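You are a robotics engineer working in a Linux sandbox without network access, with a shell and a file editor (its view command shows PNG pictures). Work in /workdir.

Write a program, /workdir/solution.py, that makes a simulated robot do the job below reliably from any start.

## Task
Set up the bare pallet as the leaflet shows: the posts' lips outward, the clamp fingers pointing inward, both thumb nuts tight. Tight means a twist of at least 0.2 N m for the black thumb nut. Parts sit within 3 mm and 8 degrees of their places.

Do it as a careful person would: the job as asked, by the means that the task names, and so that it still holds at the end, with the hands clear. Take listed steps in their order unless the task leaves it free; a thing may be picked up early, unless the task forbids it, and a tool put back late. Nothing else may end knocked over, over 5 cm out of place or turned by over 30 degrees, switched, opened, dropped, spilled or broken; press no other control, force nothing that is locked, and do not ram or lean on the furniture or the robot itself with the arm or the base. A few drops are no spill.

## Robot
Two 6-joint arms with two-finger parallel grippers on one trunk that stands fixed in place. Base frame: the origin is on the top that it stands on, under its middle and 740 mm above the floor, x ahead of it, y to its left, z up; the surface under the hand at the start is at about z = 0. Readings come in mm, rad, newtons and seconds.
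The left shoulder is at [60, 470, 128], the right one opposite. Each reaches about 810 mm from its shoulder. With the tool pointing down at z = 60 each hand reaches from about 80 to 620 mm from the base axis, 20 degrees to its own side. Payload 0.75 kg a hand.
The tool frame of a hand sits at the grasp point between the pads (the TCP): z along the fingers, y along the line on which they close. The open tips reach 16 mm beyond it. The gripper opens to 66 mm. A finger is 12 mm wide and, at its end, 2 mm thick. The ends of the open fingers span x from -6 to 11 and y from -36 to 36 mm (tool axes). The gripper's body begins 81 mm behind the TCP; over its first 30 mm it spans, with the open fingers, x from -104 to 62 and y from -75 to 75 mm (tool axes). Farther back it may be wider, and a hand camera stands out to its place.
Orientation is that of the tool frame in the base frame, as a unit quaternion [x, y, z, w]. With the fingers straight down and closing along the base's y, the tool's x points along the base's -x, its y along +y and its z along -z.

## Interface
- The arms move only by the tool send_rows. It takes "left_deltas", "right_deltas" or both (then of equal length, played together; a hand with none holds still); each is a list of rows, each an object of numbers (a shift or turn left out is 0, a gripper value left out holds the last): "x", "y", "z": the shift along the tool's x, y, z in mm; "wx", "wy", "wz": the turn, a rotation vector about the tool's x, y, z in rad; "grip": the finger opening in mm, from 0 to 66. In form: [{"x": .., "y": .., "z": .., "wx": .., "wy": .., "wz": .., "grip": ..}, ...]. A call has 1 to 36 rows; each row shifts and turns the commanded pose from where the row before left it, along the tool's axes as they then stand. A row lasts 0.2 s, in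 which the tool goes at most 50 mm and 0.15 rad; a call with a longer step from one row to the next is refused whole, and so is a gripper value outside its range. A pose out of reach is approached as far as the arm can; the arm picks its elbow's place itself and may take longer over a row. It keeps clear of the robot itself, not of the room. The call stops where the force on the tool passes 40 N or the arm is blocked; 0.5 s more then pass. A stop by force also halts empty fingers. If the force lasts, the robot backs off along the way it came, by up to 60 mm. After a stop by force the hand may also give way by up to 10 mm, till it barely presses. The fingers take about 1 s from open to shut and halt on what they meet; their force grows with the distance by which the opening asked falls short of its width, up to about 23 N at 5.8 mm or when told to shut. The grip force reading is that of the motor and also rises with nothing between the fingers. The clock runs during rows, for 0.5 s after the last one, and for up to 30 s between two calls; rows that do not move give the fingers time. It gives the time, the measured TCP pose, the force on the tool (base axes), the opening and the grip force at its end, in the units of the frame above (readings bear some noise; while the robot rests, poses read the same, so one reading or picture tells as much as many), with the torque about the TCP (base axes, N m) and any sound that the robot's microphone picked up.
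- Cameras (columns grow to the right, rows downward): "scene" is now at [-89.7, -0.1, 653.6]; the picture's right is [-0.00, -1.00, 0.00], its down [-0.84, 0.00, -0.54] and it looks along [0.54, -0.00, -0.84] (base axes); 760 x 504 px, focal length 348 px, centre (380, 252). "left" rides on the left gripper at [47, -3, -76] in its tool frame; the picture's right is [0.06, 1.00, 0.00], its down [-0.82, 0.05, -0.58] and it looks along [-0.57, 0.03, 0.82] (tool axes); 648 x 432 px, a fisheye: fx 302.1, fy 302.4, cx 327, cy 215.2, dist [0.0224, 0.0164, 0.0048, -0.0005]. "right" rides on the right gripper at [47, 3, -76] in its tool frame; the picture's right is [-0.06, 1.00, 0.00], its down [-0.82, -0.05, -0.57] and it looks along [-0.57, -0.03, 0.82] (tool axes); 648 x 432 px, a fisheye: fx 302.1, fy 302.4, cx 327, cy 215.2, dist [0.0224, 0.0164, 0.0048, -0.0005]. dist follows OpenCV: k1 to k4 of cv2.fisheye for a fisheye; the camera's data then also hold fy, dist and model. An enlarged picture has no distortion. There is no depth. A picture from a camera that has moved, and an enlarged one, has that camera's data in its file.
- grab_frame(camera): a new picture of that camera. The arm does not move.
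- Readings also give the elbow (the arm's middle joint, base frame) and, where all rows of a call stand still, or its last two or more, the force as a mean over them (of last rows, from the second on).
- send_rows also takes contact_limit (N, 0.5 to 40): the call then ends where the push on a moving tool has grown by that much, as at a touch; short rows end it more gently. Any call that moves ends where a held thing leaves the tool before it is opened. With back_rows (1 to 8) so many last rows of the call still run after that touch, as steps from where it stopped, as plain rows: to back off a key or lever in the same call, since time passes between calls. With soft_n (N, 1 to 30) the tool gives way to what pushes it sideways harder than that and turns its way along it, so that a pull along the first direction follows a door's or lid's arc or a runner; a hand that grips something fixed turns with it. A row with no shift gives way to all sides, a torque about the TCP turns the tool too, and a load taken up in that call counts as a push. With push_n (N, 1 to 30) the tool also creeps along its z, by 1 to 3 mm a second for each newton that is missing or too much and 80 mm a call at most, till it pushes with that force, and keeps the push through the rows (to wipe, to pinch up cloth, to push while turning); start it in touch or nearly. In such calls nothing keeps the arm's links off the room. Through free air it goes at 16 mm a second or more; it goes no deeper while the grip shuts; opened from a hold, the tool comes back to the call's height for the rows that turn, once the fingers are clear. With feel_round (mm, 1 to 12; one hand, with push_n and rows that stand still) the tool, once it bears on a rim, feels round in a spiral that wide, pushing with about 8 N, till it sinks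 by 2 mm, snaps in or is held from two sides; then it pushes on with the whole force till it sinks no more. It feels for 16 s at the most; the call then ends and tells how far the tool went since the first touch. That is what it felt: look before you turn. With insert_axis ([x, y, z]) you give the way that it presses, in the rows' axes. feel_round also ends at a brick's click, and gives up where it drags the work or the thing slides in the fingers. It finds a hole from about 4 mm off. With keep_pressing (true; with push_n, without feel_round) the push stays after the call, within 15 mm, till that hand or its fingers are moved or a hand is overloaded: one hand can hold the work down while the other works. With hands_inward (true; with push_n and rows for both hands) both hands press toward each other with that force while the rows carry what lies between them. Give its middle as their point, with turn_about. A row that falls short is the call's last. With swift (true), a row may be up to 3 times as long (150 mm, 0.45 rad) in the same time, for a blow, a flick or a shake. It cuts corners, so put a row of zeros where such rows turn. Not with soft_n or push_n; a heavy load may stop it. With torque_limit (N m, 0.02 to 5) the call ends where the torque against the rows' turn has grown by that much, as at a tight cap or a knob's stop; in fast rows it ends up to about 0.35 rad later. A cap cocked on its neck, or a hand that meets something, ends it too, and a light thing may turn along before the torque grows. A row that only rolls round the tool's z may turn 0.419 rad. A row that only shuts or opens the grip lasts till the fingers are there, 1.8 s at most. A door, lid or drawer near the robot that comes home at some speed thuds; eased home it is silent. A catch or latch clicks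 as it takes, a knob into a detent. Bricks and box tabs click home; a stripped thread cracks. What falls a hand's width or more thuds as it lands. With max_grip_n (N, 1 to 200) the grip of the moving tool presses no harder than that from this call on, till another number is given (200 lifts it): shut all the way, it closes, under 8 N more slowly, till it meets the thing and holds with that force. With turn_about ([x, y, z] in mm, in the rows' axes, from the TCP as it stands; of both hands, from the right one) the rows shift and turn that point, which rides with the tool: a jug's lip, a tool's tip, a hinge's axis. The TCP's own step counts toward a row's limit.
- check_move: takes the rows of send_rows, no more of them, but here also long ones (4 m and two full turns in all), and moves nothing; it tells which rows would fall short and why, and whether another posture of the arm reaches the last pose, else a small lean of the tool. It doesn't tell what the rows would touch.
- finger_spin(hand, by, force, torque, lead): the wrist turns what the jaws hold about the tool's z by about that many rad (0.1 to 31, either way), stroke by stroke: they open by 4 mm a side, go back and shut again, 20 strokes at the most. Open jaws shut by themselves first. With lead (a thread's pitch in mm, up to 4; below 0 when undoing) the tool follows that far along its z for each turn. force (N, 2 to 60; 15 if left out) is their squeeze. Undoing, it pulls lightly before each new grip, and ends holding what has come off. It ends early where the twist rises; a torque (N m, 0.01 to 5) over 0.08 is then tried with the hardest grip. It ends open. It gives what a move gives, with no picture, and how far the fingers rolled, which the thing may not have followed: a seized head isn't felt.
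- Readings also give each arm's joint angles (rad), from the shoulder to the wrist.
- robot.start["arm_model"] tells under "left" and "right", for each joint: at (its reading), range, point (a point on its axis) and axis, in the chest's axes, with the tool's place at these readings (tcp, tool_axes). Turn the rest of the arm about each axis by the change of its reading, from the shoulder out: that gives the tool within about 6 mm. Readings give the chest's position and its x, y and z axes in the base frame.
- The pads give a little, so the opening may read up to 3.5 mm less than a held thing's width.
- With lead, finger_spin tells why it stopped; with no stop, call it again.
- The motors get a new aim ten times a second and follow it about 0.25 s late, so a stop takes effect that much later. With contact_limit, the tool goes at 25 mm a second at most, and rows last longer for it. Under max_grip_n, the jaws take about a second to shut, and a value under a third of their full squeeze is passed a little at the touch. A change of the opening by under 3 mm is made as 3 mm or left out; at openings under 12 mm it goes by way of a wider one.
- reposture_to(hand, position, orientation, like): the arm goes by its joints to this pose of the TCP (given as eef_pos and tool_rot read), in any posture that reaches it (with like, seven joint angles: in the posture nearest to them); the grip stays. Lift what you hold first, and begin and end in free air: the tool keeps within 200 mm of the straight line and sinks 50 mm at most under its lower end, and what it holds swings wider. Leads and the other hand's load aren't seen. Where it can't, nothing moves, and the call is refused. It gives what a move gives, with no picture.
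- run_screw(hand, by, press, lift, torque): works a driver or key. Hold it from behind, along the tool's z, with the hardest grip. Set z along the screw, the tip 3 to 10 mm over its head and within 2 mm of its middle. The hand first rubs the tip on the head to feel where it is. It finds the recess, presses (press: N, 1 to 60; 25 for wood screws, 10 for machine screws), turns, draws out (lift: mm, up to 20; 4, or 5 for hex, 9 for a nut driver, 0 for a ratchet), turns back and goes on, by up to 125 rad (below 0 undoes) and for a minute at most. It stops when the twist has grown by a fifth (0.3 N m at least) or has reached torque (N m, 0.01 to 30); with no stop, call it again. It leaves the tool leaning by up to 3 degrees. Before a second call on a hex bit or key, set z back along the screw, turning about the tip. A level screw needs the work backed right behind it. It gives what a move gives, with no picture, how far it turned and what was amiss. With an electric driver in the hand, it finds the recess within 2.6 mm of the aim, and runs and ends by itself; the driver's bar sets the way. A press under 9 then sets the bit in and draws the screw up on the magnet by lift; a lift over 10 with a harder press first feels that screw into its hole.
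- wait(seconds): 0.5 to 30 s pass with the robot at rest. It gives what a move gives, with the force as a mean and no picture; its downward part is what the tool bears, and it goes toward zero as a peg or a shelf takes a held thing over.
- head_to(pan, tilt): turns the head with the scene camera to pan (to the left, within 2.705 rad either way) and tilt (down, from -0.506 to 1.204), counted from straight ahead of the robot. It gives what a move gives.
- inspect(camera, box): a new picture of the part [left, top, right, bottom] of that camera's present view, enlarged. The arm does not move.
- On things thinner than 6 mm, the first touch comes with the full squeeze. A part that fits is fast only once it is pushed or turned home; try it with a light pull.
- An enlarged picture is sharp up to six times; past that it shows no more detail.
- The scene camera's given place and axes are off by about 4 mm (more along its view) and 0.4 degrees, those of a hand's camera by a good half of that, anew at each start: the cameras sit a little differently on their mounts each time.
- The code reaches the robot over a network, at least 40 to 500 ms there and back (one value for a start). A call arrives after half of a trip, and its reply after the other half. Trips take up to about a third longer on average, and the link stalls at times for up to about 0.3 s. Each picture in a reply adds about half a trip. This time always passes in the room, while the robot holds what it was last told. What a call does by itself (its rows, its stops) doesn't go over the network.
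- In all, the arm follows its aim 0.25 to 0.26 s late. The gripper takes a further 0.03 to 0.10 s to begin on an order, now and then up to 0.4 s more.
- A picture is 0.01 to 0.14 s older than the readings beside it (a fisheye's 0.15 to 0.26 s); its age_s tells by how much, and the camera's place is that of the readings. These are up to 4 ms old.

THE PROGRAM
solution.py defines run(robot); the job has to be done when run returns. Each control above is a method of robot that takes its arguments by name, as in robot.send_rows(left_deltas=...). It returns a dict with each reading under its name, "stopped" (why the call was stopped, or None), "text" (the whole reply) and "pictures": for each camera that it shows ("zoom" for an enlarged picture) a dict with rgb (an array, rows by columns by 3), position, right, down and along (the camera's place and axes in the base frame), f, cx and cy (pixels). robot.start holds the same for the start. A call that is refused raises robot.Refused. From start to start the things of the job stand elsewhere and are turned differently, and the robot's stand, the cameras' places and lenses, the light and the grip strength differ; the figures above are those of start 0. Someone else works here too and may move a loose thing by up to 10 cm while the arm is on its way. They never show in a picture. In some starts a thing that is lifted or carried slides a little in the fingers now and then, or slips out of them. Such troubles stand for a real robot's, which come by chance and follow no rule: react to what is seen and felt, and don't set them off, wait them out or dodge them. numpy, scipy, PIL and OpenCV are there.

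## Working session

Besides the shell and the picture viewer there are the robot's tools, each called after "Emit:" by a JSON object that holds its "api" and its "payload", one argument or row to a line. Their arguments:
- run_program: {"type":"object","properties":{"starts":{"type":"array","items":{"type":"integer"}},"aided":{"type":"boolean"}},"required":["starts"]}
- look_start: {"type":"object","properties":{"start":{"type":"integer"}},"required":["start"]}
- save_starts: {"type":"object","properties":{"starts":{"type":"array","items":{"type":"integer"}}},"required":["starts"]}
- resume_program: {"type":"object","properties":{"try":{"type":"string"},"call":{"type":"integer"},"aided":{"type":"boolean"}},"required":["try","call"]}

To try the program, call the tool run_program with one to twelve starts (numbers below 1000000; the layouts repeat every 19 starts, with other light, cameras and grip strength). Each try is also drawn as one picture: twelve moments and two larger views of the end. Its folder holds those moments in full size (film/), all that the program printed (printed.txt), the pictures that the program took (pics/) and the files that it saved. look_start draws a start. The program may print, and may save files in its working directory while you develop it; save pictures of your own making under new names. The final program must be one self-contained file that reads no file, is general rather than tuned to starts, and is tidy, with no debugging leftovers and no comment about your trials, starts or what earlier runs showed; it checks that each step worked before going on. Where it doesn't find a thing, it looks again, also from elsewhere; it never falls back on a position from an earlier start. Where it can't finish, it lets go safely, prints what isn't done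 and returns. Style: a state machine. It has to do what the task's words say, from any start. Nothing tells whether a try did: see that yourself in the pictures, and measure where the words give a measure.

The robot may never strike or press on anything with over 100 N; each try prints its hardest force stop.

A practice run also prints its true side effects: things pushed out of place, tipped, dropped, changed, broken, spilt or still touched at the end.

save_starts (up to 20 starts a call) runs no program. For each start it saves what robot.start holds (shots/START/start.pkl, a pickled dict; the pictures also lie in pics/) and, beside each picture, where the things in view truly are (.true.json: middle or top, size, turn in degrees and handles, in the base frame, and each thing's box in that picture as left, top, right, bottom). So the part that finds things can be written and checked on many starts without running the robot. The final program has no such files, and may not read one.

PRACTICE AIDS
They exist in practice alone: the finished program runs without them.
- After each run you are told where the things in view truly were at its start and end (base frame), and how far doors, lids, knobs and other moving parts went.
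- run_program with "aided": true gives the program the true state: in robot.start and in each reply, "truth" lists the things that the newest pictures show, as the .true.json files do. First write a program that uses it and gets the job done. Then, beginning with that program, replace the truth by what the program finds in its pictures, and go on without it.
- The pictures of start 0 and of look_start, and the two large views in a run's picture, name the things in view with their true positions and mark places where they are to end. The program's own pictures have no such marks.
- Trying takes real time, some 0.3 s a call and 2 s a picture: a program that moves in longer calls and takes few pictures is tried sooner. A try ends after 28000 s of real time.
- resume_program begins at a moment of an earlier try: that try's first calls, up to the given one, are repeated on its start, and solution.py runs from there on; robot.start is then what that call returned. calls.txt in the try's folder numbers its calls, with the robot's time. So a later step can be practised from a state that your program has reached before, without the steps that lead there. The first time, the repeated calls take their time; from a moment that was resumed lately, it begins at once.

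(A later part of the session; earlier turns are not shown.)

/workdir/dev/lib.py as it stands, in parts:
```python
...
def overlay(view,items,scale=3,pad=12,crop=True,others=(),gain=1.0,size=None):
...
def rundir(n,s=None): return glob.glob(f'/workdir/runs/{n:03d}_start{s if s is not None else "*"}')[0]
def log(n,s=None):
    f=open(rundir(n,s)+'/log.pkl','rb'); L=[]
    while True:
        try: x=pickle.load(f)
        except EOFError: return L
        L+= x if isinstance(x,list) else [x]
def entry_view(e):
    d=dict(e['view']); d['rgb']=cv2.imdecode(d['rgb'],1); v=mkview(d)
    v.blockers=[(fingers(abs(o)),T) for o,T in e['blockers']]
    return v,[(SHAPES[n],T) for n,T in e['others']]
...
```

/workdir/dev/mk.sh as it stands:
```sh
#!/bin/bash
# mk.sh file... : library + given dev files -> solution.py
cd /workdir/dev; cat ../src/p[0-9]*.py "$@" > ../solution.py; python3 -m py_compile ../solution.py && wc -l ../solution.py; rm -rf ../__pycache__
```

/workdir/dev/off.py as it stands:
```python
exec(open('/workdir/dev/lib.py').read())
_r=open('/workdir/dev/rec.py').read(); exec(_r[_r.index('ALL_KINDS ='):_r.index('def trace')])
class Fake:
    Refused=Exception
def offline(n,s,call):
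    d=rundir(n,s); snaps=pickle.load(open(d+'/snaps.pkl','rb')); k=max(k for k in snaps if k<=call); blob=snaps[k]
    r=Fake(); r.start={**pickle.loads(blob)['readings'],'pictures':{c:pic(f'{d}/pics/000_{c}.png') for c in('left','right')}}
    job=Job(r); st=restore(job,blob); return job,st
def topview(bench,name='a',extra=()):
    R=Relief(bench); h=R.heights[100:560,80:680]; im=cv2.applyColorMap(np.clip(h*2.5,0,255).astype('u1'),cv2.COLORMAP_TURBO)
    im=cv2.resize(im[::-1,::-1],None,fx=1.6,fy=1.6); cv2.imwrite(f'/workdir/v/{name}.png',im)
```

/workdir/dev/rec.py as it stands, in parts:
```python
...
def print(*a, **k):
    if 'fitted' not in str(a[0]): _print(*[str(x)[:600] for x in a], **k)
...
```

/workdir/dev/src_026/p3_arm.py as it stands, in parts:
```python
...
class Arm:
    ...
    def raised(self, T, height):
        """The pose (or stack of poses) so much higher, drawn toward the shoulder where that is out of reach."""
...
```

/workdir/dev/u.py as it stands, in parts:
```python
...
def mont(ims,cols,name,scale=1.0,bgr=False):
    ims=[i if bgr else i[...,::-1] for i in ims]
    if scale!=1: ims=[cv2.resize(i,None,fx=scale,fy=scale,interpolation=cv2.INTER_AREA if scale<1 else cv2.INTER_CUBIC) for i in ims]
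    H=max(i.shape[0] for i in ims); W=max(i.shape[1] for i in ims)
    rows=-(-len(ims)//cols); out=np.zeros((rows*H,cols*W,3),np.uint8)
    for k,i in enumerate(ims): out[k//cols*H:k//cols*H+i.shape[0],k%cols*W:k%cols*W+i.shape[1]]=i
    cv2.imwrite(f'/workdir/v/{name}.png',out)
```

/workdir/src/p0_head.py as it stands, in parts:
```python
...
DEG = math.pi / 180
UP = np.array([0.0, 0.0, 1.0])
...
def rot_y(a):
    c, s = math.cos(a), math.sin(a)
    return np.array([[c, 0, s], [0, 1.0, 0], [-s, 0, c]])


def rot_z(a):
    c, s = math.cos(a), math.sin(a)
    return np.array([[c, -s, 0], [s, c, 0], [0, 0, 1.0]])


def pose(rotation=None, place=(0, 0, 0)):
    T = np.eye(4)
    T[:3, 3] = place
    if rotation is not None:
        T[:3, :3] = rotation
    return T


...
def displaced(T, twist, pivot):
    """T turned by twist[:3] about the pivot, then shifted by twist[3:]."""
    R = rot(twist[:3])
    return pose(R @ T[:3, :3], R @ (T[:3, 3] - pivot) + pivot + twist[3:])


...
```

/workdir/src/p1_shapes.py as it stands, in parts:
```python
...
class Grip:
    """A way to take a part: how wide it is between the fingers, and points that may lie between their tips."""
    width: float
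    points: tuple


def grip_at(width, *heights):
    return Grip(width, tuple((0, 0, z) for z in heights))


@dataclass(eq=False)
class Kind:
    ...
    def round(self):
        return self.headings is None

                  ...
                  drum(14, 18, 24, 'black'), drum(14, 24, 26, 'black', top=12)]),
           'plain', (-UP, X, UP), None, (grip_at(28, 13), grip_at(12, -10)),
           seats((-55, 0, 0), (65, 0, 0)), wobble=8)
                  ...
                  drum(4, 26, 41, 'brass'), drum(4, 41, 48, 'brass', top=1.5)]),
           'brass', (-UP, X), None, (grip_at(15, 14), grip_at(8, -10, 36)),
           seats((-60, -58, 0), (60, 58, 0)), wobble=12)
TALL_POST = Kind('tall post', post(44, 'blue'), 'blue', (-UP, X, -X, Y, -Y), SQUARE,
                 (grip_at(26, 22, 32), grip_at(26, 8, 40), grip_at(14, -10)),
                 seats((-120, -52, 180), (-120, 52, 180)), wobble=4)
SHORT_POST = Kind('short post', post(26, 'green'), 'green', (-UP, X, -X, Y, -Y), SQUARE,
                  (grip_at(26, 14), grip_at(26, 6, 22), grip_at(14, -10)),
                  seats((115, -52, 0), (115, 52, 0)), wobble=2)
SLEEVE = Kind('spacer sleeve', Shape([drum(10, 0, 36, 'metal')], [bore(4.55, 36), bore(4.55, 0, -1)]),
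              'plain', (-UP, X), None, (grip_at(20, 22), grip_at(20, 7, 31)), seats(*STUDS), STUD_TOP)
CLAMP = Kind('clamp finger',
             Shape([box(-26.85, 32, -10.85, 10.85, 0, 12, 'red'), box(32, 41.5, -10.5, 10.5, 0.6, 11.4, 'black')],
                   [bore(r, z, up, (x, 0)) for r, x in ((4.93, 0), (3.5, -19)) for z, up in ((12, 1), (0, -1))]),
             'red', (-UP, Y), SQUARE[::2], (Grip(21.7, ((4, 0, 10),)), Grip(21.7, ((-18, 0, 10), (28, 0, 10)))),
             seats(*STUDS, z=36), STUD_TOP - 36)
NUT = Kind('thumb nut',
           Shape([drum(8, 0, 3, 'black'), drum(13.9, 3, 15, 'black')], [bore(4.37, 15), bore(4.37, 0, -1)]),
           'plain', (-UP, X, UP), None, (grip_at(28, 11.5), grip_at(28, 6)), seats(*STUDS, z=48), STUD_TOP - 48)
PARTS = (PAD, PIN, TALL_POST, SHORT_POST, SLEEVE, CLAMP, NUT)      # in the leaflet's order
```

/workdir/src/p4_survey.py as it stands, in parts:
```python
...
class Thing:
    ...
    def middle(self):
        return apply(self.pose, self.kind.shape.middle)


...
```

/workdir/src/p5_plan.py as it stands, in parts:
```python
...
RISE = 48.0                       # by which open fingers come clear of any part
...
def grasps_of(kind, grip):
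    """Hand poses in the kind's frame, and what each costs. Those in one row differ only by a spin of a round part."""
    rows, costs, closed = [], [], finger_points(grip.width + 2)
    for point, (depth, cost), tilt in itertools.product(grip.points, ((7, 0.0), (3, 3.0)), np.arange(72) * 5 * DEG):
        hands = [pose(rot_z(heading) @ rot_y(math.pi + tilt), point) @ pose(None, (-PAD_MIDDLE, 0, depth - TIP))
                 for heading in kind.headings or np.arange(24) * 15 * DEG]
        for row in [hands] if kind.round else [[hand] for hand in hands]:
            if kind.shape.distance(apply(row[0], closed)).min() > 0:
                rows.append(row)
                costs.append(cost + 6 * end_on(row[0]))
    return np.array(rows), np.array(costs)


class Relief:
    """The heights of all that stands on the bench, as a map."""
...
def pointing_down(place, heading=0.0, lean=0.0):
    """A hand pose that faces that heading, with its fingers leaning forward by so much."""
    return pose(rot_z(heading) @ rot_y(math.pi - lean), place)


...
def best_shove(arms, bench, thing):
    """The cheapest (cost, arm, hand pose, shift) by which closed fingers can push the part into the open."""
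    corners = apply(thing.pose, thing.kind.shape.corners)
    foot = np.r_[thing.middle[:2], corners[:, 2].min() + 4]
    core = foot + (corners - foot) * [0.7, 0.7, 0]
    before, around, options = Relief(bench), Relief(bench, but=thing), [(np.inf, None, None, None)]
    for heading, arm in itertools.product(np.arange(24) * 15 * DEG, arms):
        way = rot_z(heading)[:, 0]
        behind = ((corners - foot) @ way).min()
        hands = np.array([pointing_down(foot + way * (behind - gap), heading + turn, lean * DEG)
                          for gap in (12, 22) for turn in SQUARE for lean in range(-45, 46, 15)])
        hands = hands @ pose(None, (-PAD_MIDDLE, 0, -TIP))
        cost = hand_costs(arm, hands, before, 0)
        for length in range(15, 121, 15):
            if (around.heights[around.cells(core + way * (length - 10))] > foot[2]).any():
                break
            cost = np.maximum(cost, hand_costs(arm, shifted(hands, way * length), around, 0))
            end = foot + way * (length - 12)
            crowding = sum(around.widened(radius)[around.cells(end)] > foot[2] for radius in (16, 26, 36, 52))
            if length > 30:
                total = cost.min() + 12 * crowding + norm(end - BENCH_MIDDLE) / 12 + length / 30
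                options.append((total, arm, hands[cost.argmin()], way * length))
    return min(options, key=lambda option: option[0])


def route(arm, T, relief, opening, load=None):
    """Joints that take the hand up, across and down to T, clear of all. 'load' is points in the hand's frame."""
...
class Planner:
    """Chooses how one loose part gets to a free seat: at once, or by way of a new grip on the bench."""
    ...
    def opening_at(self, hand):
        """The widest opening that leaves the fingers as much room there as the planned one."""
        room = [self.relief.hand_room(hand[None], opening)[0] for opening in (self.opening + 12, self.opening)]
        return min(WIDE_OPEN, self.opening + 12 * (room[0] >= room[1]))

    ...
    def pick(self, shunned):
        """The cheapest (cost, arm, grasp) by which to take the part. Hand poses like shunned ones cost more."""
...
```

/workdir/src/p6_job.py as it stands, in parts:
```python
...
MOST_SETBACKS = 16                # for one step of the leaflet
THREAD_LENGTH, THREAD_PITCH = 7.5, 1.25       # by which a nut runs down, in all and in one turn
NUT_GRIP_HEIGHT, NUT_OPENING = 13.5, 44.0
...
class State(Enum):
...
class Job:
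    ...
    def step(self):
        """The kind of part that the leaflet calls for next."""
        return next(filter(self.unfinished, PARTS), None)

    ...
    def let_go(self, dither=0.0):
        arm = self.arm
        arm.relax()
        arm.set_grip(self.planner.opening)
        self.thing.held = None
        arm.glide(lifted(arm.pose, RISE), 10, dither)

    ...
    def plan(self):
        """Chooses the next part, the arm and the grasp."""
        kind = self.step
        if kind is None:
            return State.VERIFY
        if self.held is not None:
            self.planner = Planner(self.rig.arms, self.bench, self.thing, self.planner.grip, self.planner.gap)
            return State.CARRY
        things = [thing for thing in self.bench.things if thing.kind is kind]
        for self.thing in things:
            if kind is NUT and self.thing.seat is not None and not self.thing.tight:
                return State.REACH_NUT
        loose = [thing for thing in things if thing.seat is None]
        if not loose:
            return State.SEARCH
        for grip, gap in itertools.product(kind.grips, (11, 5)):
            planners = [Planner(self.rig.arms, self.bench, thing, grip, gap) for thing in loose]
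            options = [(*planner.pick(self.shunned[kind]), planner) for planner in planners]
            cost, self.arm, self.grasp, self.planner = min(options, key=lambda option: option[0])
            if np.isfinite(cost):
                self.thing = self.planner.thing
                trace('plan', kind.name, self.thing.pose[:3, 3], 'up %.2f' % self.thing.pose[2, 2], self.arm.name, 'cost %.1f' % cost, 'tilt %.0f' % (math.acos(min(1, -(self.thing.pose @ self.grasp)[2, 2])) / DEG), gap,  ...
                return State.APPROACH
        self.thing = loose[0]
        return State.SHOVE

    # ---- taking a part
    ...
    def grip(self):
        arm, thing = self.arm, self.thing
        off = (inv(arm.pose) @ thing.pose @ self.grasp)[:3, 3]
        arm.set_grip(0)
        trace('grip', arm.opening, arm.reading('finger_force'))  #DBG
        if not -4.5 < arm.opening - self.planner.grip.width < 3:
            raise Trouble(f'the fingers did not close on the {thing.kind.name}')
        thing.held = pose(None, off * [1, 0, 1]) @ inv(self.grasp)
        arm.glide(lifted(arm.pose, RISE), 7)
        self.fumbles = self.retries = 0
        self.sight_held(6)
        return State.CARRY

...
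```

View /workdir/v/a.png

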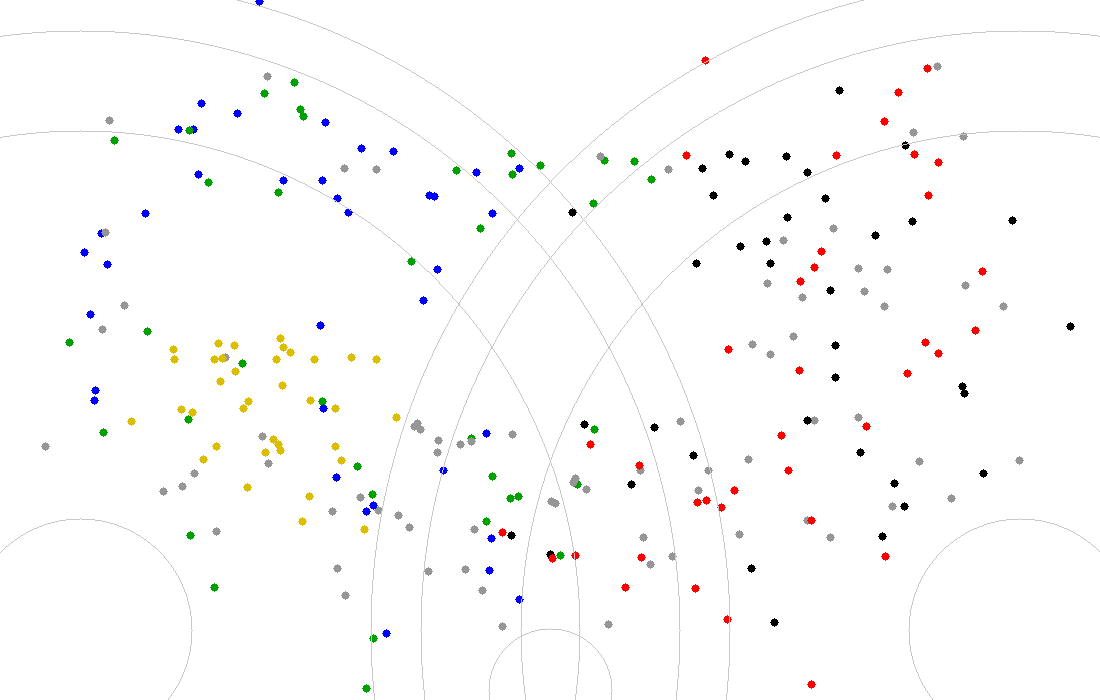

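```bash
cd /workdir/src; python3 - <<'EOF'
import re
def sub(f,a,b,n=1):
    s=open(f).read(); assert s.count(a)>=1,(f,a); open(f,'w').write(s.replace(a,b) if n==0 else s.replace(a,b,n))
sub('p1_shapes.py','''    width: float
    points: tuple


def grip_at(width, *heights):
    return Grip(width, tuple((0, 0, z) for z in heights))
''','''    width: float
    points: tuple
    cost: float = 0.0
    skew: float = 0.0             # a grip at such an angle to the part's faces serves only to turn it


def grip_at(width, *heights, cost=0.0):
    return Grip(width, tuple((0, 0, z) for z in heights), cost)
''')
sub('p1_shapes.py',"grip_at(12, -10))","grip_at(12, -10, cost=20))")
sub('p1_shapes.py',"grip_at(8, -10, 36))","grip_at(8, -10, 36, cost=20))")
sub('p1_shapes.py',"grip_at(26, 8, 40), grip_at(14, -10))","grip_at(26, 8, 40, cost=12), grip_at(14, -10, cost=20))")
sub('p1_shapes.py',"grip_at(26, 6, 22), grip_at(14, -10))","grip_at(26, 6, 22, cost=12), grip_at(14, -10, cost=20))")
sub('p1_shapes.py',"grip_at(20, 7, 31))","grip_at(20, 7, 31, cost=12))")
sub('p1_shapes.py',"grip_at(28, 6))","grip_at(28, 6, cost=12))")
sub('p1_shapes.py',"""SQUARE[::2], (Grip(21.7, ((4, 0, 10),)), Grip(21.7, ((-18, 0, 10), (28, 0, 10)))),
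""","""SQUARE[::2],
             (Grip(21.7, ((4, 0, 10),)), Grip(21.7, ((-18, 0, 10), (28, 0, 10)), 15),
              *(Grip(35, ((4, 0, 10),), 15, skew * DEG) for skew in (-35, 35))),
""")
sub('p5_plan.py',"pose(rot_z(heading) @ rot_y(math.pi + tilt), point)","pose(rot_z(heading + grip.skew) @ rot_y(math.pi + tilt), point)")
sub('p5_plan.py',"""        hands = np.array([pointing_down(foot + way * (behind - gap), heading + turn, lean * DEG)
""","""        hands = np.array([pointing_down(foot + way * (behind - gap) + UP * abs(lean) / 15, heading + turn, lean * DEG)
""")
sub('p6_job.py','''        for grip, gap in itertools.product(kind.grips, (11, 5)):
            planners = [Planner(self.rig.arms, self.bench, thing, grip, gap) for thing in loose]
            options = [(*planner.pick(self.shunned[kind]), planner) for planner in planners]
            cost, self.arm, self.grasp, self.planner = min(options, key=lambda option: option[0])
            if np.isfinite(cost):
                self.thing = self.planner.thing
                trace('plan', kind.name, self.thing.pose[:3, 3], 'up %.2f' % self.thing.pose[2, 2], self.arm.name, 'cost %.1f' % cost, 'tilt %.0f' % (math.acos(min(1, -(self.thing.pose @ self.grasp)[2, 2])) / DEG), gap, grip.points)  #DBG
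                return State.APPROACH
        self.thing = loose[0]
        return State.SHOVE
''','''        least, self.thing = np.inf, loose[0]
        for grip, (gap, extra), thing in itertools.product(kind.grips, FINGER_GAPS, loose):
            if not grip.cost + extra or grip.cost + extra + 15 < least:
                planner = Planner(self.rig.arms, self.bench, thing, grip, gap)
                cost, arm, grasp = planner.pick(self.shunned[kind])
                if cost + grip.cost + extra < least:
                    least = cost + grip.cost + extra
                    self.thing, self.planner, self.arm, self.grasp = thing, planner, arm, grasp
        if np.isfinite(least): trace('plan', kind.name, self.thing.pose[:3, 3], 'up %.2f' % self.thing.pose[2, 2], self.arm.name, 'cost %.1f' % least, 'tilt %.0f' % (math.acos(min(1, -(self.thing.pose @ self.grasp)[2, 2])) / DEG), self.planner.gap, self.planner.grip.points, self.planner.grip.skew)  #DBG
        return State.APPROACH if np.isfinite(least) else State.SHOVE
''')
sub('p6_job.py','''THREAD_LENGTH, THREAD_PITCH''','''FINGER_GAPS = ((11, 0), (5, 12))  # between each open finger and the part, and what that costs
THREAD_LENGTH, THREAD_PITCH''')
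sub('p6_job.py','''        if not -4.5 < arm.opening - self.planner.grip.width < 3:
''','''        if self.planner.grip.skew:
            self.let_go()
            self.bench.things.remove(thing)
            self.setbacks[thing.kind] += 1
            return State.SURVEY
        if not -4.5 < arm.opening - self.planner.grip.width < 3:
''')
EOF
cd ../dev; cat > i3.py <<'EOF'
exec(open('/workdir/dev/off.py').read())
def trace(*a,**k): print(*a)
job,st=offline(23,42,417); B=job.bench; arms=job.rig.arms
th=[t for t in B.things if t.kind is CLAMP and t.seat is None][0]; T0=th.pose.copy()
job.thing=None
rng=np.random.default_rng(0)
print(best_shove(arms,B,th))
for yaw in (0,-10,-20,-30,-50,20):
    th.pose=displaced(T0,np.r_[0,0,yaw*DEG,rng.normal(0,4,2),0],th.middle); t=time.time(); print(yaw,job.plan(),'%.1fs'%(time.time()-t))
EOF
python3 i3.py
```

```text
(np.float64(27.693759857734833), <__main__.Arm object at 0x7f6d4936cb90>, array([[  -0.75,   -0.5 ,    0.43,  651.77],
       [  -0.43,    0.87,    0.25, -201.26],
       [  -0.5 ,    0.  ,   -0.87,   21.52],
       [   0.  ,    0.  ,    0.  ,    1.  ]]), array([-22.5 ,  38.97,   0.  ]))
plan clamp finger [ 626.39 -155.12   -0.05] up 1.00 right cost 37.1 tilt 25 11 ((4, 0, 10),) 0.6108652381980153
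0 State.APPROACH 2.8s
plan clamp finger [ 629.3  -153.05   -0.05] up 1.00 right cost 48.6 tilt 25 11 ((4, 0, 10),) 0.6108652381980153
-10 State.APPROACH 1.3s
plan clamp finger [ 625.4  -150.27   -0.05] up 1.00 right cost 69.9 tilt 25 11 ((4, 0, 10),) 0.6108652381980153
-20 State.APPROACH 1.3s
-30 State.SHOVE 0.0s
plan clamp finger [ 627.23 -152.2    -0.05] up 1.00 right cost 31.2 tilt 26 11 ((4, 0, 10),) -0.6108652381980153
-50 State.APPROACH 0.5s
plan clamp finger [ 621.89 -155.59   -0.05] up 1.00 right cost 17.7 tilt 40 11 ((4, 0, 10),) 0.0
20 State.APPROACH 0.8s
```

```bash
cd /workdir/dev; cat > i5.py <<'EOF'
exec(open('/workdir/dev/off.py').read())
import sys
def trace(*a,**k): print('   ',*a)
for s in map(int,sys.argv[1:]):
    tr=open(rundir(26,s)+'/trace.txt').read().split('\n')
    plans=[l for l in tr if '== PLAN' in l]; n=int(plans[-1].split()[0])
    job,st=offline(26,s,n); B=job.bench
    print(s,n,st,job.step.name,[(t.kind.name,t.middle.round(),round(t.pose[2,2],1)) for t in B.things if t.kind is job.step and t.seat is None], [l[:90] for l in tr if 'TROUBLE' in l][-1])
    job.shunned.clear(); job.thing=None
    t=time.time(); st=job.plan(); print('   ',st,'%.1fs'%(time.time()-t))
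    if st is State.SHOVE:
        c,arm,hand,shift=best_shove(job.rig.arms,B,job.thing); print('   shove',c,arm and arm.name,hand is not None and (hand[:3,3],hand[:3,2]),shift)
        if arm: 
            try: print('   route',len(route(arm,arm.raised(hand,RISE),Relief(B),0.)))
            except NoWay as e: print('   ',e)
    elif st is State.APPROACH:
        hand=job.thing.pose@job.grasp
        try: print('    route',len(route(job.arm,job.arm.raised(hand,max(RISE,102-hand[2,3])),Relief(B),job.planner.opening_at(hand))))
        except NoWay as e: print('   ',e)
EOF
time python3 i5.py 51 52 54 55 39 41
```

```text
51 507 State.PLAN tall post [] 544 1027 TROUBLE a tall post is nowhere to be seen
    State.SEARCH 0.0s
52 590 State.PLAN locating pin [('locating pin', array([324., 232.,   8.]), np.float64(0.0))] 590 787 TROUBLE no hand can get at the locating pin
    State.SHOVE 0.4s
   shove 55.119386323256336 left (array([282.65, 231.83,  21.49]), array([ 0.  ,  0.26, -0.97])) [60.  0.  0.]
   route 22
54 568 State.PLAN short post [('short post', array([103.,  52.,  13.]), np.float64(-0.0))] 568 2011 TROUBLE there is no clear way for the hand
    plan short post [111.41  43.43  12.74] up -0.01 left cost 28.3 tilt 45 11 ((0, 0, 14),) 0.0
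    State.APPROACH 5.5s
    route 25
55 653 State.PLAN clamp finger [('clamp finger', array([ 91., -74.,   6.]), np.float64(1.0)), ('clamp finger', array([ 558., -332.,    6.]), np.float64(1.0))] 653 1146 TROUBLE there is no clear way for the hand
    plan clamp finger [ 87.99 -67.77  -0.12] up 1.00 left cost 0.1 tilt 1 11 ((4, 0, 10),) 0.0
    State.APPROACH 2.0s
    route 28
39 641 State.PLAN short post [('short post', array([334., -46.,  44.]), np.float64(1.0))] 644 1286 TROUBLE the short post is not where it was seen
    plan short post [334.03 -45.57  31.91] up 1.00 right cost 0.0 tilt 0 11 ((0, 0, 14),) 0.0
    State.APPROACH 0.0s
    route 21
41 224 State.PLAN rest pad [('rest pad', array([240., 225.,  21.]), np.float64(-1.0))] 224 379 TROUBLE no hand can get at the rest pad
    plan rest pad [239.93 224.65  26.  ] up -1.00 left cost 102.7 tilt 35 11 ((0, 0, -10),) 0.0
    State.APPROACH 1.8s
    route 24
real	0m11.558s
user	0m11.308s
sys	0m0.201s
```

```bash
cd /workdir/dev; ./mk.sh rec.py
```

```text
2157 ../solution.py
```

Emit:
{"api": "run_program", "payload": {
  "starts": [61,70,71,73,74,60],
  "aided": true
}}

```text
start 61: the program ran to its end; ended at 1934 s after 810 calls; force stops 0; side effects: none; picture: runs/027_start61/film.png
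truly, at the start (base frame, mm): tall corner post middle [457.0, 449.0, 37.0], turned -48.0 degrees; tall corner post middle [510.0, 228.0, 37.0], turned -42.0 degrees; short corner post middle [196.0, 178.0, 28.0], turned 34.0 degrees; short corner post middle [550.0, 436.0, 28.0], turned -81.0 degrees; rest pad middle [100.0, 68.0, 21.0], turned 170.0 degrees; locating pin middle [347.0, 332.0, 38.0], turned -85.0 degrees; rest pad middle [385.0, 426.0, 21.0], turned -29.0 degrees; locating pin middle [352.0, 270.0, 38.0], turned -85.0 degrees; spacer sleeve middle [256.0, 38.0, 18.0], turned 131.0 degrees; clamp finger middle [337.0, -388.0, 6.0], turned 115.0 degrees; spacer sleeve middle [558.0, -363.0, 18.0], turned 157.0 degrees; clamp finger middle [630.0, -155.0, 6.0], turned 59.0 degrees; black thumb nut middle [536.0, -179.0, 8.0], turned 8.0 degrees; black thumb nut middle [266.0, -34.0, 8.0], turned 7.0 degrees; bare pallet middle [390.0, 10.0, 47.0], turned -90.0 degrees; post block middle [455.0, 305.0, 11.0], turned -90.0 degrees
truly, at the end (base frame, mm): tall corner post middle [442.0, 170.0, 53.0], turned -90.0 degrees; tall corner post middle [338.0, 170.0, 53.0], turned -90.0 degrees; short corner post middle [338.0, -65.0, 44.0], turned 90.0 degrees; short corner post middle [442.0, -65.0, 44.0], turned 90.0 degrees; rest pad middle [390.0, 105.0, 37.0], turned -151.0 degrees; locating pin middle [332.0, 110.0, 48.0], turned -116.0 degrees; rest pad middle [390.0, -15.0, 37.0], turned -77.0 degrees; locating pin middle [448.0, -10.0, 48.0], turned -111.0 degrees; spacer sleeve middle [330.0, 45.0, 50.0], turned 141.0 degrees; clamp finger middle [337.0, 46.0, 74.0], turned 91.0 degrees; spacer sleeve middle [450.0, 46.0, 50.0], turned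 -145.0 degrees; clamp finger middle [443.0, 44.0, 74.0], turned -90.0 degrees; black thumb nut middle [450.0, 45.0, 87.0], turned 56.0 degrees; black thumb nut middle [330.0, 45.0, 87.0], turned -62.0 degrees; pin block middle [319.0, 298.0, 11.0], turned -85.0 degrees; post block middle [455.0, 305.0, 11.0], turned -90.0 degrees
carry: stopped in row 10 (right hand): the held thing left the tool; the commanded pose is now the measured one
approach: the clamp finger is not between the fingers
thumb nut tightened to 0.40 N m
thumb nut tightened to 0.30 N m
The pallet is set up.
real 1681 cpu 103 mem 375

start 70: the program ran to its end; ended at 1565 s after 858 calls; force stops 0; side effects: none; picture: runs/027_start70/film.png
truly, at the start (base frame, mm): tall corner post middle [477.0, 405.0, 37.0], turned 39.0 degrees; tall corner post middle [561.0, 357.0, 37.0], turned 163.0 degrees; short corner post middle [52.0, 177.0, 28.0], turned -1.0 degrees; short corner post middle [608.0, 256.0, 28.0], turned 40.0 degrees; rest pad middle [264.0, 136.0, 21.0], turned 178.0 degrees; locating pin middle [331.0, 336.0, 38.0], turned -90.0 degrees; rest pad middle [204.0, 368.0, 21.0], turned -133.0 degrees; locating pin middle [331.0, 274.0, 38.0], turned -90.0 degrees; spacer sleeve middle [163.0, 141.0, 18.0], turned -18.0 degrees; clamp finger middle [419.0, -432.0, 6.0], turned 80.0 degrees; spacer sleeve middle [231.0, -198.0, 18.0], turned 82.0 degrees; clamp finger middle [423.0, -264.0, 6.0], turned -34.0 degrees; black thumb nut middle [522.0, -152.0, 8.0], turned -172.0 degrees; black thumb nut middle [154.0, -332.0, 8.0], turned -153.0 degrees; bare pallet middle [390.0, 10.0, 47.0], turned -90.0 degrees; pin block middle [300.0, 305.0, 11.0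], turned -90.0 degrees
truly, at the end (base frame, mm): tall corner post middle [338.0, 170.0, 53.0], turned -90.0 degrees; tall corner post middle [442.0, 170.0, 53.0], turned -90.0 degrees; short corner post middle [338.0, -65.0, 44.0], turned 90.0 degrees; short corner post middle [442.0, -65.0, 44.0], turned 90.0 degrees; rest pad middle [390.0, 105.0, 37.0], turned 164.0 degrees; locating pin middle [448.0, -10.0, 48.0], turned -115.0 degrees; rest pad middle [390.0, -15.0, 37.0], turned 61.0 degrees; locating pin middle [332.0, 110.0, 48.0], turned -106.0 degrees; spacer sleeve middle [330.0, 46.0, 50.0], turned 28.0 degrees; clamp finger middle [337.0, 46.0, 74.0], turned 90.0 degrees; spacer sleeve middle [450.0, 44.0, 50.0], turned -4.0 degrees; clamp finger middle [443.0, 44.0, 74.0], turned -90.0 degrees; black thumb nut middle [330.0, 45.0, 87.0], turned -148.0 degrees; black thumb nut middle [450.0, 45.0, 87.0], turned 78.0 degrees; pin block middle [300.0, 305.0, 11.0], turned -90.0 degrees; post block middle [455.0, 305.0, 11.0], turned -90.0 degrees
carry: stopped in row 5 (left hand): the held thing left the tool; the commanded pose is now the measured one
thumb nut tightened to 0.41 N m
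run_down: the hand does not come to rest at the thumb nut
reach_nut: the hand does not come to rest at the thumb nut
thumb nut tightened to 0.39 N m
The pallet is set up.
real 1520 cpu 153 mem 591

start 71: the program ran to its end; ended at 1629 s after 754 calls; force stops 0; side effects: none; picture: runs/027_start71/film.png
truly, at the start (base frame, mm): tall corner post middle [57.0, 164.0, 37.0], turned 29.0 degrees; tall corner post middle [518.0, 74.0, 37.0], turned 153.0 degrees; short corner post middle [103.0, 337.0, 28.0], turned -68.0 degrees; short corner post middle [224.0, 193.0, 28.0], turned -141.0 degrees; rest pad middle [361.0, 448.0, 21.0], turned 156.0 degrees; locating pin middle [309.0, 330.0, 38.0], turned -93.0 degrees; rest pad middle [246.0, 90.0, 21.0], turned 123.0 degrees; locating pin middle [305.0, 268.0, 38.0], turned -93.0 degrees; spacer sleeve middle [534.0, -50.0, 18.0], turned 86.0 degrees; clamp finger middle [255.0, -231.0, 6.0], turned -10.0 degrees; spacer sleeve middle [184.0, -341.0, 18.0], turned -57.0 degrees; clamp finger middle [246.0, -40.0, 6.0], turned 173.0 degrees; black thumb nut middle [314.0, -285.0, 8.0], turned -15.0 degrees; black thumb nut middle [534.0, -236.0, 8.0], turned -166.0 degrees; bare pallet middle [390.0, 10.0, 47.0], turned -90.0 degrees; pin block middle [276.0, 301.0, 11.0], turned -93.0 degrees
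truly, at the end (base frame, mm): tall corner post middle [338.0, 170.0, 53.0], turned -90.0 degrees; tall corner post middle [442.0, 170.0, 53.0], turned -90.0 degrees; short corner post middle [442.0, -64.0, 44.0], turned 90.0 degrees; short corner post middle [338.0, -65.0, 44.0], turned 90.0 degrees; rest pad middle [390.0, -15.0, 37.0], turned 94.0 degrees; locating pin middle [448.0, -9.0, 48.0], turned -89.0 degrees; rest pad middle [390.0, 105.0, 37.0], turned 139.0 degrees; locating pin middle [332.0, 110.0, 48.0], turned -117.0 degrees; spacer sleeve middle [450.0, 46.0, 50.0], turned 57.0 degrees; clamp finger middle [443.0, 45.0, 74.0], turned -90.0 degrees; spacer sleeve middle [330.0, 46.0, 50.0], turned 157.0 degrees; clamp finger middle [338.0, 45.0, 74.0], turned 90.0 degrees; black thumb nut middle [450.0, 45.0, 87.0], turned -119.0 degrees; black thumb nut middle [330.0, 45.0, 87.0], turned -164.0 degrees; pin block middle [276.0, 301.0, 11.0], turned -93.0 degrees; post block middle [455.0, 305.0, 11.0], turned -90.0 degrees
tighten: the thumb nut is not tight yet
thumb nut tightened to 0.40 N m
thumb nut tightened to 0.36 N m
The pallet is set up.
real 1522 cpu 84 mem 366

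start 73: the program ran to its end; ended at 1752 s after 753 calls; force stops 0; side effects: none; picture: runs/027_start73/film.png
truly, at the start (base frame, mm): tall corner post middle [477.0, 58.0, 37.0], turned -160.0 degrees; tall corner post middle [577.0, 313.0, 37.0], turned -120.0 degrees; short corner post middle [135.0, -10.0, 28.0], turned -45.0 degrees; short corner post middle [271.0, 362.0, 28.0], turned -54.0 degrees; rest pad middle [458.0, 445.0, 21.0], turned -18.0 degrees; locating pin middle [169.0, 248.0, 38.0], turned -98.0 degrees; rest pad middle [159.0, 334.0, 21.0], turned -145.0 degrees; locating pin middle [161.0, 186.0, 38.0], turned -98.0 degrees; spacer sleeve middle [354.0, -243.0, 18.0], turned -16.0 degrees; clamp finger middle [170.0, -261.0, 6.0], turned -123.0 degrees; spacer sleeve middle [200.0, -148.0, 18.0], turned 97.0 degrees; clamp finger middle [264.0, -316.0, 6.0], turned -179.0 degrees; black thumb nut middle [492.0, -275.0, 8.0], turned -41.0 degrees; black thumb nut middle [469.0, -362.0, 8.0], turned 38.0 degrees; post block middle [405.0, 305.0, 11.0], turned -90.0 degrees; bare pallet middle [340.0, 10.0, 47.0], turned -90.0 degrees
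truly, at the end (base frame, mm): tall corner post middle [392.0, 170.0, 53.0], turned -90.0 degrees; tall corner post middle [287.0, 170.0, 53.0], turned -90.0 degrees; short corner post middle [392.0, -64.0, 44.0], turned 90.0 degrees; short corner post middle [288.0, -65.0, 44.0], turned 90.0 degrees; rest pad middle [340.0, 105.0, 37.0], turned -69.0 degrees; locating pin middle [398.0, -10.0, 48.0], turned -2.0 degrees; rest pad middle [340.0, -15.0, 37.0], turned -40.0 degrees; locating pin middle [282.0, 110.0, 48.0], turned -89.0 degrees; spacer sleeve middle [400.0, 46.0, 50.0], turned 29.0 degrees; clamp finger middle [392.0, 44.0, 74.0], turned -90.0 degrees; spacer sleeve middle [280.0, 45.0, 50.0], turned 102.0 degrees; clamp finger middle [287.0, 46.0, 74.0], turned 90.0 degrees; black thumb nut middle [280.0, 45.0, 87.0], turned -1.0 degrees; black thumb nut middle [400.0, 45.0, 87.0], turned 85.0 degrees; post block middle [405.0, 305.0, 11.0], turned -90.0 degrees; pin block middle [135.0, 221.0, 11.0], turned -98.0 degrees
insert: the pallet does not show where it should be
carry: the spacer sleeve does not show in the fingers
thumb nut tightened to 0.40 N m
thumb nut tightened to 0.42 N m
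The pallet is set up.
real 1975 cpu 531 mem 380

start 74: the program ran to its end; ended at 1470 s after 816 calls; force stops 0; side effects: none; picture: runs/027_start74/film.png
truly, at the start (base frame, mm): tall corner post middle [494.0, 116.0, 37.0], turned 152.0 degrees; tall corner post middle [213.0, 214.0, 37.0], turned -77.0 degrees; short corner post middle [560.0, 361.0, 28.0], turned 151.0 degrees; short corner post middle [348.0, 481.0, 28.0], turned 31.0 degrees; rest pad middle [570.0, 441.0, 21.0], turned 7.0 degrees; locating pin middle [269.0, 419.0, 38.0], turned -82.0 degrees; rest pad middle [122.0, 213.0, 21.0], turned 95.0 degrees; locating pin middle [278.0, 358.0, 38.0], turned -82.0 degrees; spacer sleeve middle [346.0, -202.0, 18.0], turned 28.0 degrees; clamp finger middle [569.0, -334.0, 6.0], turned -109.0 degrees; spacer sleeve middle [384.0, -334.0, 18.0], turned -128.0 degrees; clamp finger middle [103.0, -75.0, 6.0], turned 27.0 degrees; black thumb nut middle [155.0, 39.0, 8.0], turned -19.0 degrees; black thumb nut middle [495.0, -163.0, 8.0], turned -7.0 degrees; bare pallet middle [340.0, 60.0, 47.0], turned -90.0 degrees; pin block middle [243.0, 384.0, 11.0], turned -82.0 degrees
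truly, at the end (base frame, mm): tall corner post middle [392.0, 220.0, 53.0], turned -90.0 degrees; tall corner post middle [288.0, 221.0, 53.0], turned -89.0 degrees; short corner post middle [287.0, -15.0, 44.0], turned 90.0 degrees; short corner post middle [392.0, -15.0, 44.0], turned 90.0 degrees; rest pad middle [340.0, 36.0, 37.0], turned -53.0 degrees; locating pin middle [398.0, 40.0, 48.0], turned 106.0 degrees; rest pad middle [340.0, 155.0, 37.0], turned 128.0 degrees; locating pin middle [282.0, 160.0, 48.0], turned -115.0 degrees; spacer sleeve middle [279.0, 96.0, 50.0], turned 44.0 degrees; clamp finger middle [393.0, 95.0, 74.0], turned -90.0 degrees; spacer sleeve middle [400.0, 95.0, 50.0], turned -42.0 degrees; clamp finger middle [287.0, 95.0, 74.0], turned 90.0 degrees; black thumb nut middle [280.0, 95.0, 87.0], turned -20.0 degrees; black thumb nut middle [400.0, 95.0, 87.0], turned 51.0 degrees; pin block middle [243.0, 384.0, 11.0], turned -82.0 degrees; post block middle [405.0, 355.0, 11.0], turned -90.0 degrees
align: the pallet does not show where it should be
carry: the short post does not show in the fingers
thumb nut tightened to 0.41 N m
thumb nut tightened to 0.44 N m
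The pallet is set up.
real 1458 cpu 114 mem 373

start 60: the program ran to its end; ended at 1621 s after 800 calls; force stops 0; side effects: none; picture: runs/027_start60/film.png
truly, at the start (base frame, mm): tall corner post middle [290.0, 456.0, 37.0], turned 4.0 degrees; tall corner post middle [120.0, 61.0, 37.0], turned -76.0 degrees; short corner post middle [289.0, 228.0, 28.0], turned 6.0 degrees; short corner post middle [429.0, 139.0, 28.0], turned -82.0 degrees; rest pad middle [64.0, 48.0, 21.0], turned 178.0 degrees; locating pin middle [203.0, 303.0, 38.0], turned -99.0 degrees; rest pad middle [199.0, 387.0, 21.0], turned -3.0 degrees; locating pin middle [194.0, 241.0, 38.0], turned -99.0 degrees; spacer sleeve middle [336.0, -220.0, 18.0], turned -71.0 degrees; clamp finger middle [6.0, -261.0, 6.0], turned 107.0 degrees; spacer sleeve middle [399.0, -314.0, 18.0], turned 59.0 degrees; clamp finger middle [102.0, -145.0, 6.0], turned 39.0 degrees; black thumb nut middle [136.0, 0.0, 8.0], turned 147.0 degrees; black thumb nut middle [427.0, -146.0, 8.0], turned -80.0 degrees; post block middle [355.0, 305.0, 11.0], turned -90.0 degrees; pin block middle [168.0, 277.0, 11.0], turned -99.0 degrees
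truly, at the end (base frame, mm): tall corner post middle [342.0, 170.0, 53.0], turned -90.0 degrees; tall corner post middle [238.0, 170.0, 53.0], turned -90.0 degrees; short corner post middle [342.0, -65.0, 44.0], turned 90.0 degrees; short corner post middle [238.0, -65.0, 44.0], turned 90.0 degrees; rest pad middle [290.0, -15.0, 37.0], turned -177.0 degrees; locating pin middle [348.0, -10.0, 48.0], turned 6.0 degrees; rest pad middle [290.0, 105.0, 37.0], turned -27.0 degrees; locating pin middle [232.0, 110.0, 48.0], turned -91.0 degrees; spacer sleeve middle [230.0, 46.0, 50.0], turned -79.0 degrees; clamp finger middle [342.0, 45.0, 74.0], turned -90.0 degrees; spacer sleeve middle [350.0, 46.0, 50.0], turned 90.0 degrees; clamp finger middle [237.0, 46.0, 74.0], turned 90.0 degrees; black thumb nut middle [230.0, 45.0, 87.0], turned 76.0 degrees; black thumb nut middle [350.0, 45.0, 87.0], turned -77.0 degrees; post block middle [355.0, 305.0, 11.0], turned -90.0 degrees; pin block middle [168.0, 277.0, 11.0], turned -99.0 degrees
insert: the rest pad does not go home
carry: the rest pad does not show in the fingers
release: the pallet does not show where it should be
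thumb nut tightened to 0.33 N m
thumb nut tightened to 0.36 N m
The pallet is set up.
real 1614 cpu 122 mem 369
```

```bash
cd /workdir/runs; for s in 60 73 74; do echo "=== $s"; grep -n -B9 -A6 TROUBLE 027_start$s/trace.txt | cut -d- -f2- | cut -c1-150 | grep -v "== \(PLAN\|SURVEY\)" | head -70; done
```

```text
=== 60
120 245 sight 0.61 [ 0.  -0.1 -0.   0.   0.  -0. ]
120 245 insert 6 [-0.9  1.1 15.2  0.3 -0.3  0.1] [0.4, 2.7, 7.4] None
121 245 pallet True [ 0.  -0.1 -0.1 -0.   0.  -0. ]
123 263 sight 0.58 [-0.7 -0.1  0.1  0.1 -0.4 -0. ]
123 263 insert 8 [-2.2 -0.8 14.7  0.2  0.1  0.8] [-1.3, -2.2, 9.5] None
124 263 pallet True [-0.  0.  0.  0.  0.  0.]
126 274 sight 0.60 [ 0.  -0.1  0.   0.   0.  -0. ]
126 274 insert 11 [-4.5  6.3  8.4  0.8 -0.5  0.4] [0.3, -2.4, -2.2] d): it sank and bears again, or is held fr
127 274 pallet True [-0.  -0.  -0.1 -0.   0.   0. ]
106:127 274 TROUBLE the rest pad does not go home
127 274 == RECOVER right rest pad
136 286 survey True [285.8  46.2] -89.70 missing []
136 286 == CARRY right rest pad
136 286 place [286.11 -18.76  32.  ] True tilt 21 [0.94 0.7  1.14 0.36 1.45 1.12]
138 295 sight 0.00 [-0.  0.  0.  0.  0. -0.]
139 295 sight 0.00 [ 0.1 -0.1  0.1 -0.  -0.  -0. ]
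115:139 295 TROUBLE the rest pad does not show in the fingers
139 295 == RECOVER right rest pad
148 305 survey True [285.8  46.2] -89.70 missing []
148 305 == CARRY right rest pad
148 305 place [ 160. -140.   16.] False tilt 21 [ 1.24  0.4   1.73  0.02  1.42 -0.08]
-
443 906 align [-0.4 -0.6 -2.4 -0.4 -0.  -0. ] 0.7 0.4 [-2.  -6.2 12.4  0.7 -9.5 -2.9]
443 906 == INSERT right spacer sleeve
445 914 sight 0.76 [ 0.1 -0.1 -0.1  0.3  0.2 -0.1]
445 914 insert 6 [-0.3  0.1 61.6  0.  -0.2  0.1] [0.0, 0.8, 8.5] None
446 914 pallet True [ 0.   0.2 -0.2 -0.   0.  -0.1]
448 922 sight 0.71 [ 0.3 -0.3 -0.5  0.7  0.8 -0.1]
448 922 insert 8 [ 1.2  0.7 -0.2  0.1 -0.1  0.1] [1.2, 3.3, 2.3] d): it sank and bears again, or is held fr
448 922 == RELEASE right spacer sleeve
452 930 pallet False [ 0.  0. -0. -0. -0.  0.]
391:452 930 TROUBLE the pallet does not show where it should be
452 930 == RECOVER right spacer sleeve
461 940 survey True [285.7  46.2] -89.68 missing []
461 940 plan spacer sleeve [ 397.  -317.2    0. ] up 1.00 right cost 4.1 tilt 25 11 ((0, 0, 22),) 0.0
461 940 == APPROACH right spacer sleeve
=== 73
306 817 pallet True [ 0.5  0.  -0.8 -0.1  0.  -0.1]
306 817 align [ 1.2 -0.   0.7 -0.3 -0.2 -0.5] 1.2 0.4 [ -1.2  -4.9  11.5   7.1 -10.6  -8. ]
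308 821 sight 0.76 [-0. -0.  0.  0. -0. -0.]
309 821 pallet True [ 0.1  0.3 -0.3 -0.   0.1 -0.1]
309 821 align [-0.2 -0.5 -4.8 -0.2  0.2 -0. ] 0.5 0.2 [-0.4 -6.4 -1.1  5.3  0.4 -9.1]
309 821 == INSERT right spacer sleeve
311 828 sight 0.72 [ 0.6 -0.2 -0.4  0.5  1.6 -0.1]
311 828 insert 6 [ 1.2  0.9 35.5 -0.3  0.5 -0. ] [-1.3, -1.9, 6.3] None
312 828 pallet False [ 0. -0.  0.  0. -0. -0.]
271:312 828 TROUBLE the pallet does not show where it should be
312 828 == RECOVER right spacer sleeve
321 839 survey True [335.6  51. ] -89.96 missing []
321 839 == CARRY right spacer sleeve
321 839 place [275.57  45.91  32.  ] True tilt 17 [ 1.23  0.62  1.22 -0.19  1.08  0.83]
323 848 sight 0.06 [-0.4 -0.  -0.1 -0.  -0.1  0. ]
324 848 sight 0.06 [-0.2  0.  -0.3 -0.   0.1  0. ]
280:324 848 TROUBLE the spacer sleeve does not show in the fingers
324 848 == RECOVER right spacer sleeve
332 858 survey True [335.6  50.9] -89.96 missing []
332 858 == CARRY right spacer sleeve
332 858 place [160.  40.   0.] False tilt 17 [1.37 0.49 1.55 0.01 0.8  0.11]
=== 74
239 438 sight 0.81 [-0.  -0.1  0.1  0.7  0.1 -0.2]
239 438 == CARRY left short post
239 438 place [295.77 -18.42  32.  ] True tilt 5 [ 1.16  0.71  1.07 -0.1   1.36  1.16]
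241 444 sight 0.73 [-0.   0.  -0.1  0.1  0.3  0.1]
242 444 pallet True [ 0.3  0.1  0.1  0.  -0.1 -0.2]
243 450 == ALIGN left short post
244 450 pallet True [ 0.3 -0.2  0.1 -0.  -0.  -0.1]
246 453 sight 0.70 [ 0.1 -0.1 -0.2  0.1  0.1  0.1]
247 453 pallet False [ 0.  0.  0. -0. -0. -0.]
212:247 453 TROUBLE the pallet does not show where it should be
247 453 == RECOVER left short post
256 463 survey True [347.4  96.7] -89.83 missing []
256 463 == CARRY left short post
256 463 place [295.77 -18.41  32.  ] True tilt 6 [ 1.16  0.71  1.07 -0.11  1.36  1.17]
258 470 sight 0.01 [-0.2  0.1 -0.1  0.   0.1  0. ]
259 470 sight 0.02 [-0.3 -0.  -0.1 -0.   0.1  0. ]
221:259 470 TROUBLE the short post does not show in the fingers
259 470 == RECOVER left short post
268 479 survey True [347.4  96.7] -89.84 missing []
268 479 == CARRY left short post
268 479 place [200. -20.  16.] False tilt 6 [ 1.32  0.57  1.38 -0.05  1.12  0.28]
```

```bash
cd /workdir; grep -n -A5 "def park(" dev/src_026/p6_job.py; grep -n -A8 "def travel" dev/src_026/p6_job.py; for s in 60 73 74; do echo == $s; grep -A32 -m1 "does not show in the fingers" runs/027_start$s/trace.txt | cut -c1-140 | grep -v "== \(PLAN\|SURVEY\)" | sed -n 4,22p; done
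```

```text
90:    def park(self, but=None):
91-        for arm in self.rig.arms:
92-            if arm is not but and norm(arm.pose[:3, 3] - parking(arm)[:3, 3]) > 30:
93-                self.travel(arm, parking(arm), WIDE_OPEN)
94-
95-    def picture_of(self, T, doubt):
83:    def travel(self, arm, T, opening=None, dither=0.0):
84-        loaded = self.held is not None and arm is self.arm
85-        load = apply(self.held, self.thing.kind.shape.corners) if loaded else None
86-        arm.follow(route(arm, T, Relief(self.bench), load), dither, None if loaded else opening)
87-        if norm(arm.pose[:3, 3] - T[:3, 3]) > 30:
88-            raise Trouble(f'the {arm.name} hand did not get where it was sent')
89-
90-    def park(self, but=None):
91-        for arm in self.rig.arms:
== 60
148 305 == CARRY right rest pad
148 305 place [ 160. -140.   16.] False tilt 21 [ 1.24  0.4   1.73  0.02  1.42 -0.08]
150 318 == SET_DOWN right rest pad
151 318 sight 0.00 [-0. -0. -0.  0.  0. -0.]
152 318 sight 0.00 [ 0.  0.  0.  0. -0. -0.]
155 326 sight 0.00 [-0.  0. -0.  0. -0. -0.]
156 326 sight 0.00 [-0. -0. -0.  0.  0. -0.]
156 326 down [-0.5  0.1 -5.5  0.4 -0.3  0.2] [0.1, 0.5, 1.0]
166 338 survey True [285.8  46.2] -89.70 missing []
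166 338 plan rest pad [317.   14.3  46. ] up -0.01 right cost 37.5 tilt 33 11 ((0, 0, 13),) 0.0
166 338 == APPROACH right rest pad
169 375 sight 0.76 0.18 [0.6 0.4 1.  0.6 0.  0.4]
171 381 sight 0.76 [ 0.2  0.2 -0.3  0.1 -0.   0. ]
171 381 off [-1.9 -1.4  1.4]
171 381 == GRIP right rest pad
172 383 grip 26.8 21.1
174 386 sight 0.70 [-0.4 -0.2  0.5 -0.  -0.2  0.1]
174 386 == CARRY right rest pad
174 386 place [ 175.67 -217.5    14.  ] False tilt 30 [ 1.43  0.14  2.24 -0.56  1.1  -0.83]
== 73
332 858 == CARRY right spacer sleeve
332 858 place [160.  40.   0.] False tilt 17 [1.37 0.49 1.55 0.01 0.8  0.11]
334 872 == SET_DOWN right spacer sleeve
335 872 sight 0.00 [-0. -0.  0. -0.  0.  0.]
336 872 sight 0.00 [-0.1 -0.  -0.   0.  -0.  -0. ]
339 880 sight 0.02 [-0.4 -0.1 -0.2  0.   0.1 -0. ]
340 880 sight 0.02 [-0.  0. -0. -0.  0.  0.]
340 880 down [ -0.9   0.7 -14.8   0.4   0.3  -0.3] [-0.2, -4.0, 10.6]
350 893 survey True [335.6  50.9] -89.96 missing []
350 893 plan spacer sleeve [275.8  45.9  32. ] up 1.00 left cost 0.0 tilt 0 11 ((0, 0, 22),) 0.0
350 893 == APPROACH left spacer sleeve
353 935 sight 0.81 [ 0.2  0.2  0.2 -0.1  0.   1.4]
355 940 sight 0.78 [ 0.  -0.2 -0.   0.   0.   0. ]
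355 940 off [-0.6 -1.  -0.2]
355 940 == GRIP left spacer sleeve
356 942 grip 18.6 32.6
358 945 sight 0.82 [-0.5 -0.1  0.5  0.2 -0.2 -0. ]
358 945 == CARRY left spacer sleeve
358 945 place [275.57  45.9   32.  ] True tilt 0 [1.08 0.5  1.4  0.02 1.25 0.59]
== 74
268 479 == CARRY left short post
268 479 place [200. -20.  16.] False tilt 6 [ 1.32  0.57  1.38 -0.05  1.12  0.28]
270 492 == SET_DOWN left short post
271 492 sight 0.00 [ 0.  0.  0.  0. -0.  0.]
272 492 sight 0.00 [ 0. -0. -0.  0.  0. -0.]
275 498 sight 0.00 [-0.  0.  0.  0.  0.  0.]
276 498 sight 0.00 [ 0.2  0.   0.1 -0.  -0.1  0. ]
276 498 down [ -1.9   0.5 -15.1  -0.2  -0.    0.1] [0.1, -1.8, 0.9]
286 510 survey True [347.4  96.7] -89.84 missing []
286 510 plan short post [567.5 358.7  15.8] up 1.00 left cost 11.2 tilt 26 11 ((0, 0, 14),) 0.0
286 510 == APPROACH left short post
288 521 sight 0.92 0.56 0.50 0.55 [ 0.6  0.5 -0.2 -0.   0.6  2. ]
290 526 sight 0.75 [ 0.1 -0.   0.8  0.3  0.6  0. ]
290 526 off [-0.4 -0.5 -1.2]
290 526 == GRIP left short post
291 528 grip 25.1 25.0
293 530 sight 0.65 [-0.2 -0.2 -0.4  1.2  1.2 -0.4]
293 530 == CARRY left short post
293 530 place [ 200. -140.   16.] False tilt 26 [ 1.41  0.77  1.09 -0.24  0.89  0.46]
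```

```bash
cd /workdir/dev; cat > i6.py <<'EOF'
from lib import *
import lib
ims=[]
for s,ns in ((60,(121,124,126,127,452)),(73,(309,311,312)),(74,(244,246,247))):
    L=log(27,s)
    for e in L:
        if e['n'] in ns and 'view' in e:
            v,o=entry_view(e); im=overlay(v,[(SHAPES[e['shape']],e['T'])],others=o,crop=False,size=480)
            cv2.putText(im,'%d %d'%(s,e['n']),(4,16),0,.6,(255,255,0),2); ims.append(im)
mont(ims,3,'a')
EOF
python3 i6.py
```

```text
(no output)
```

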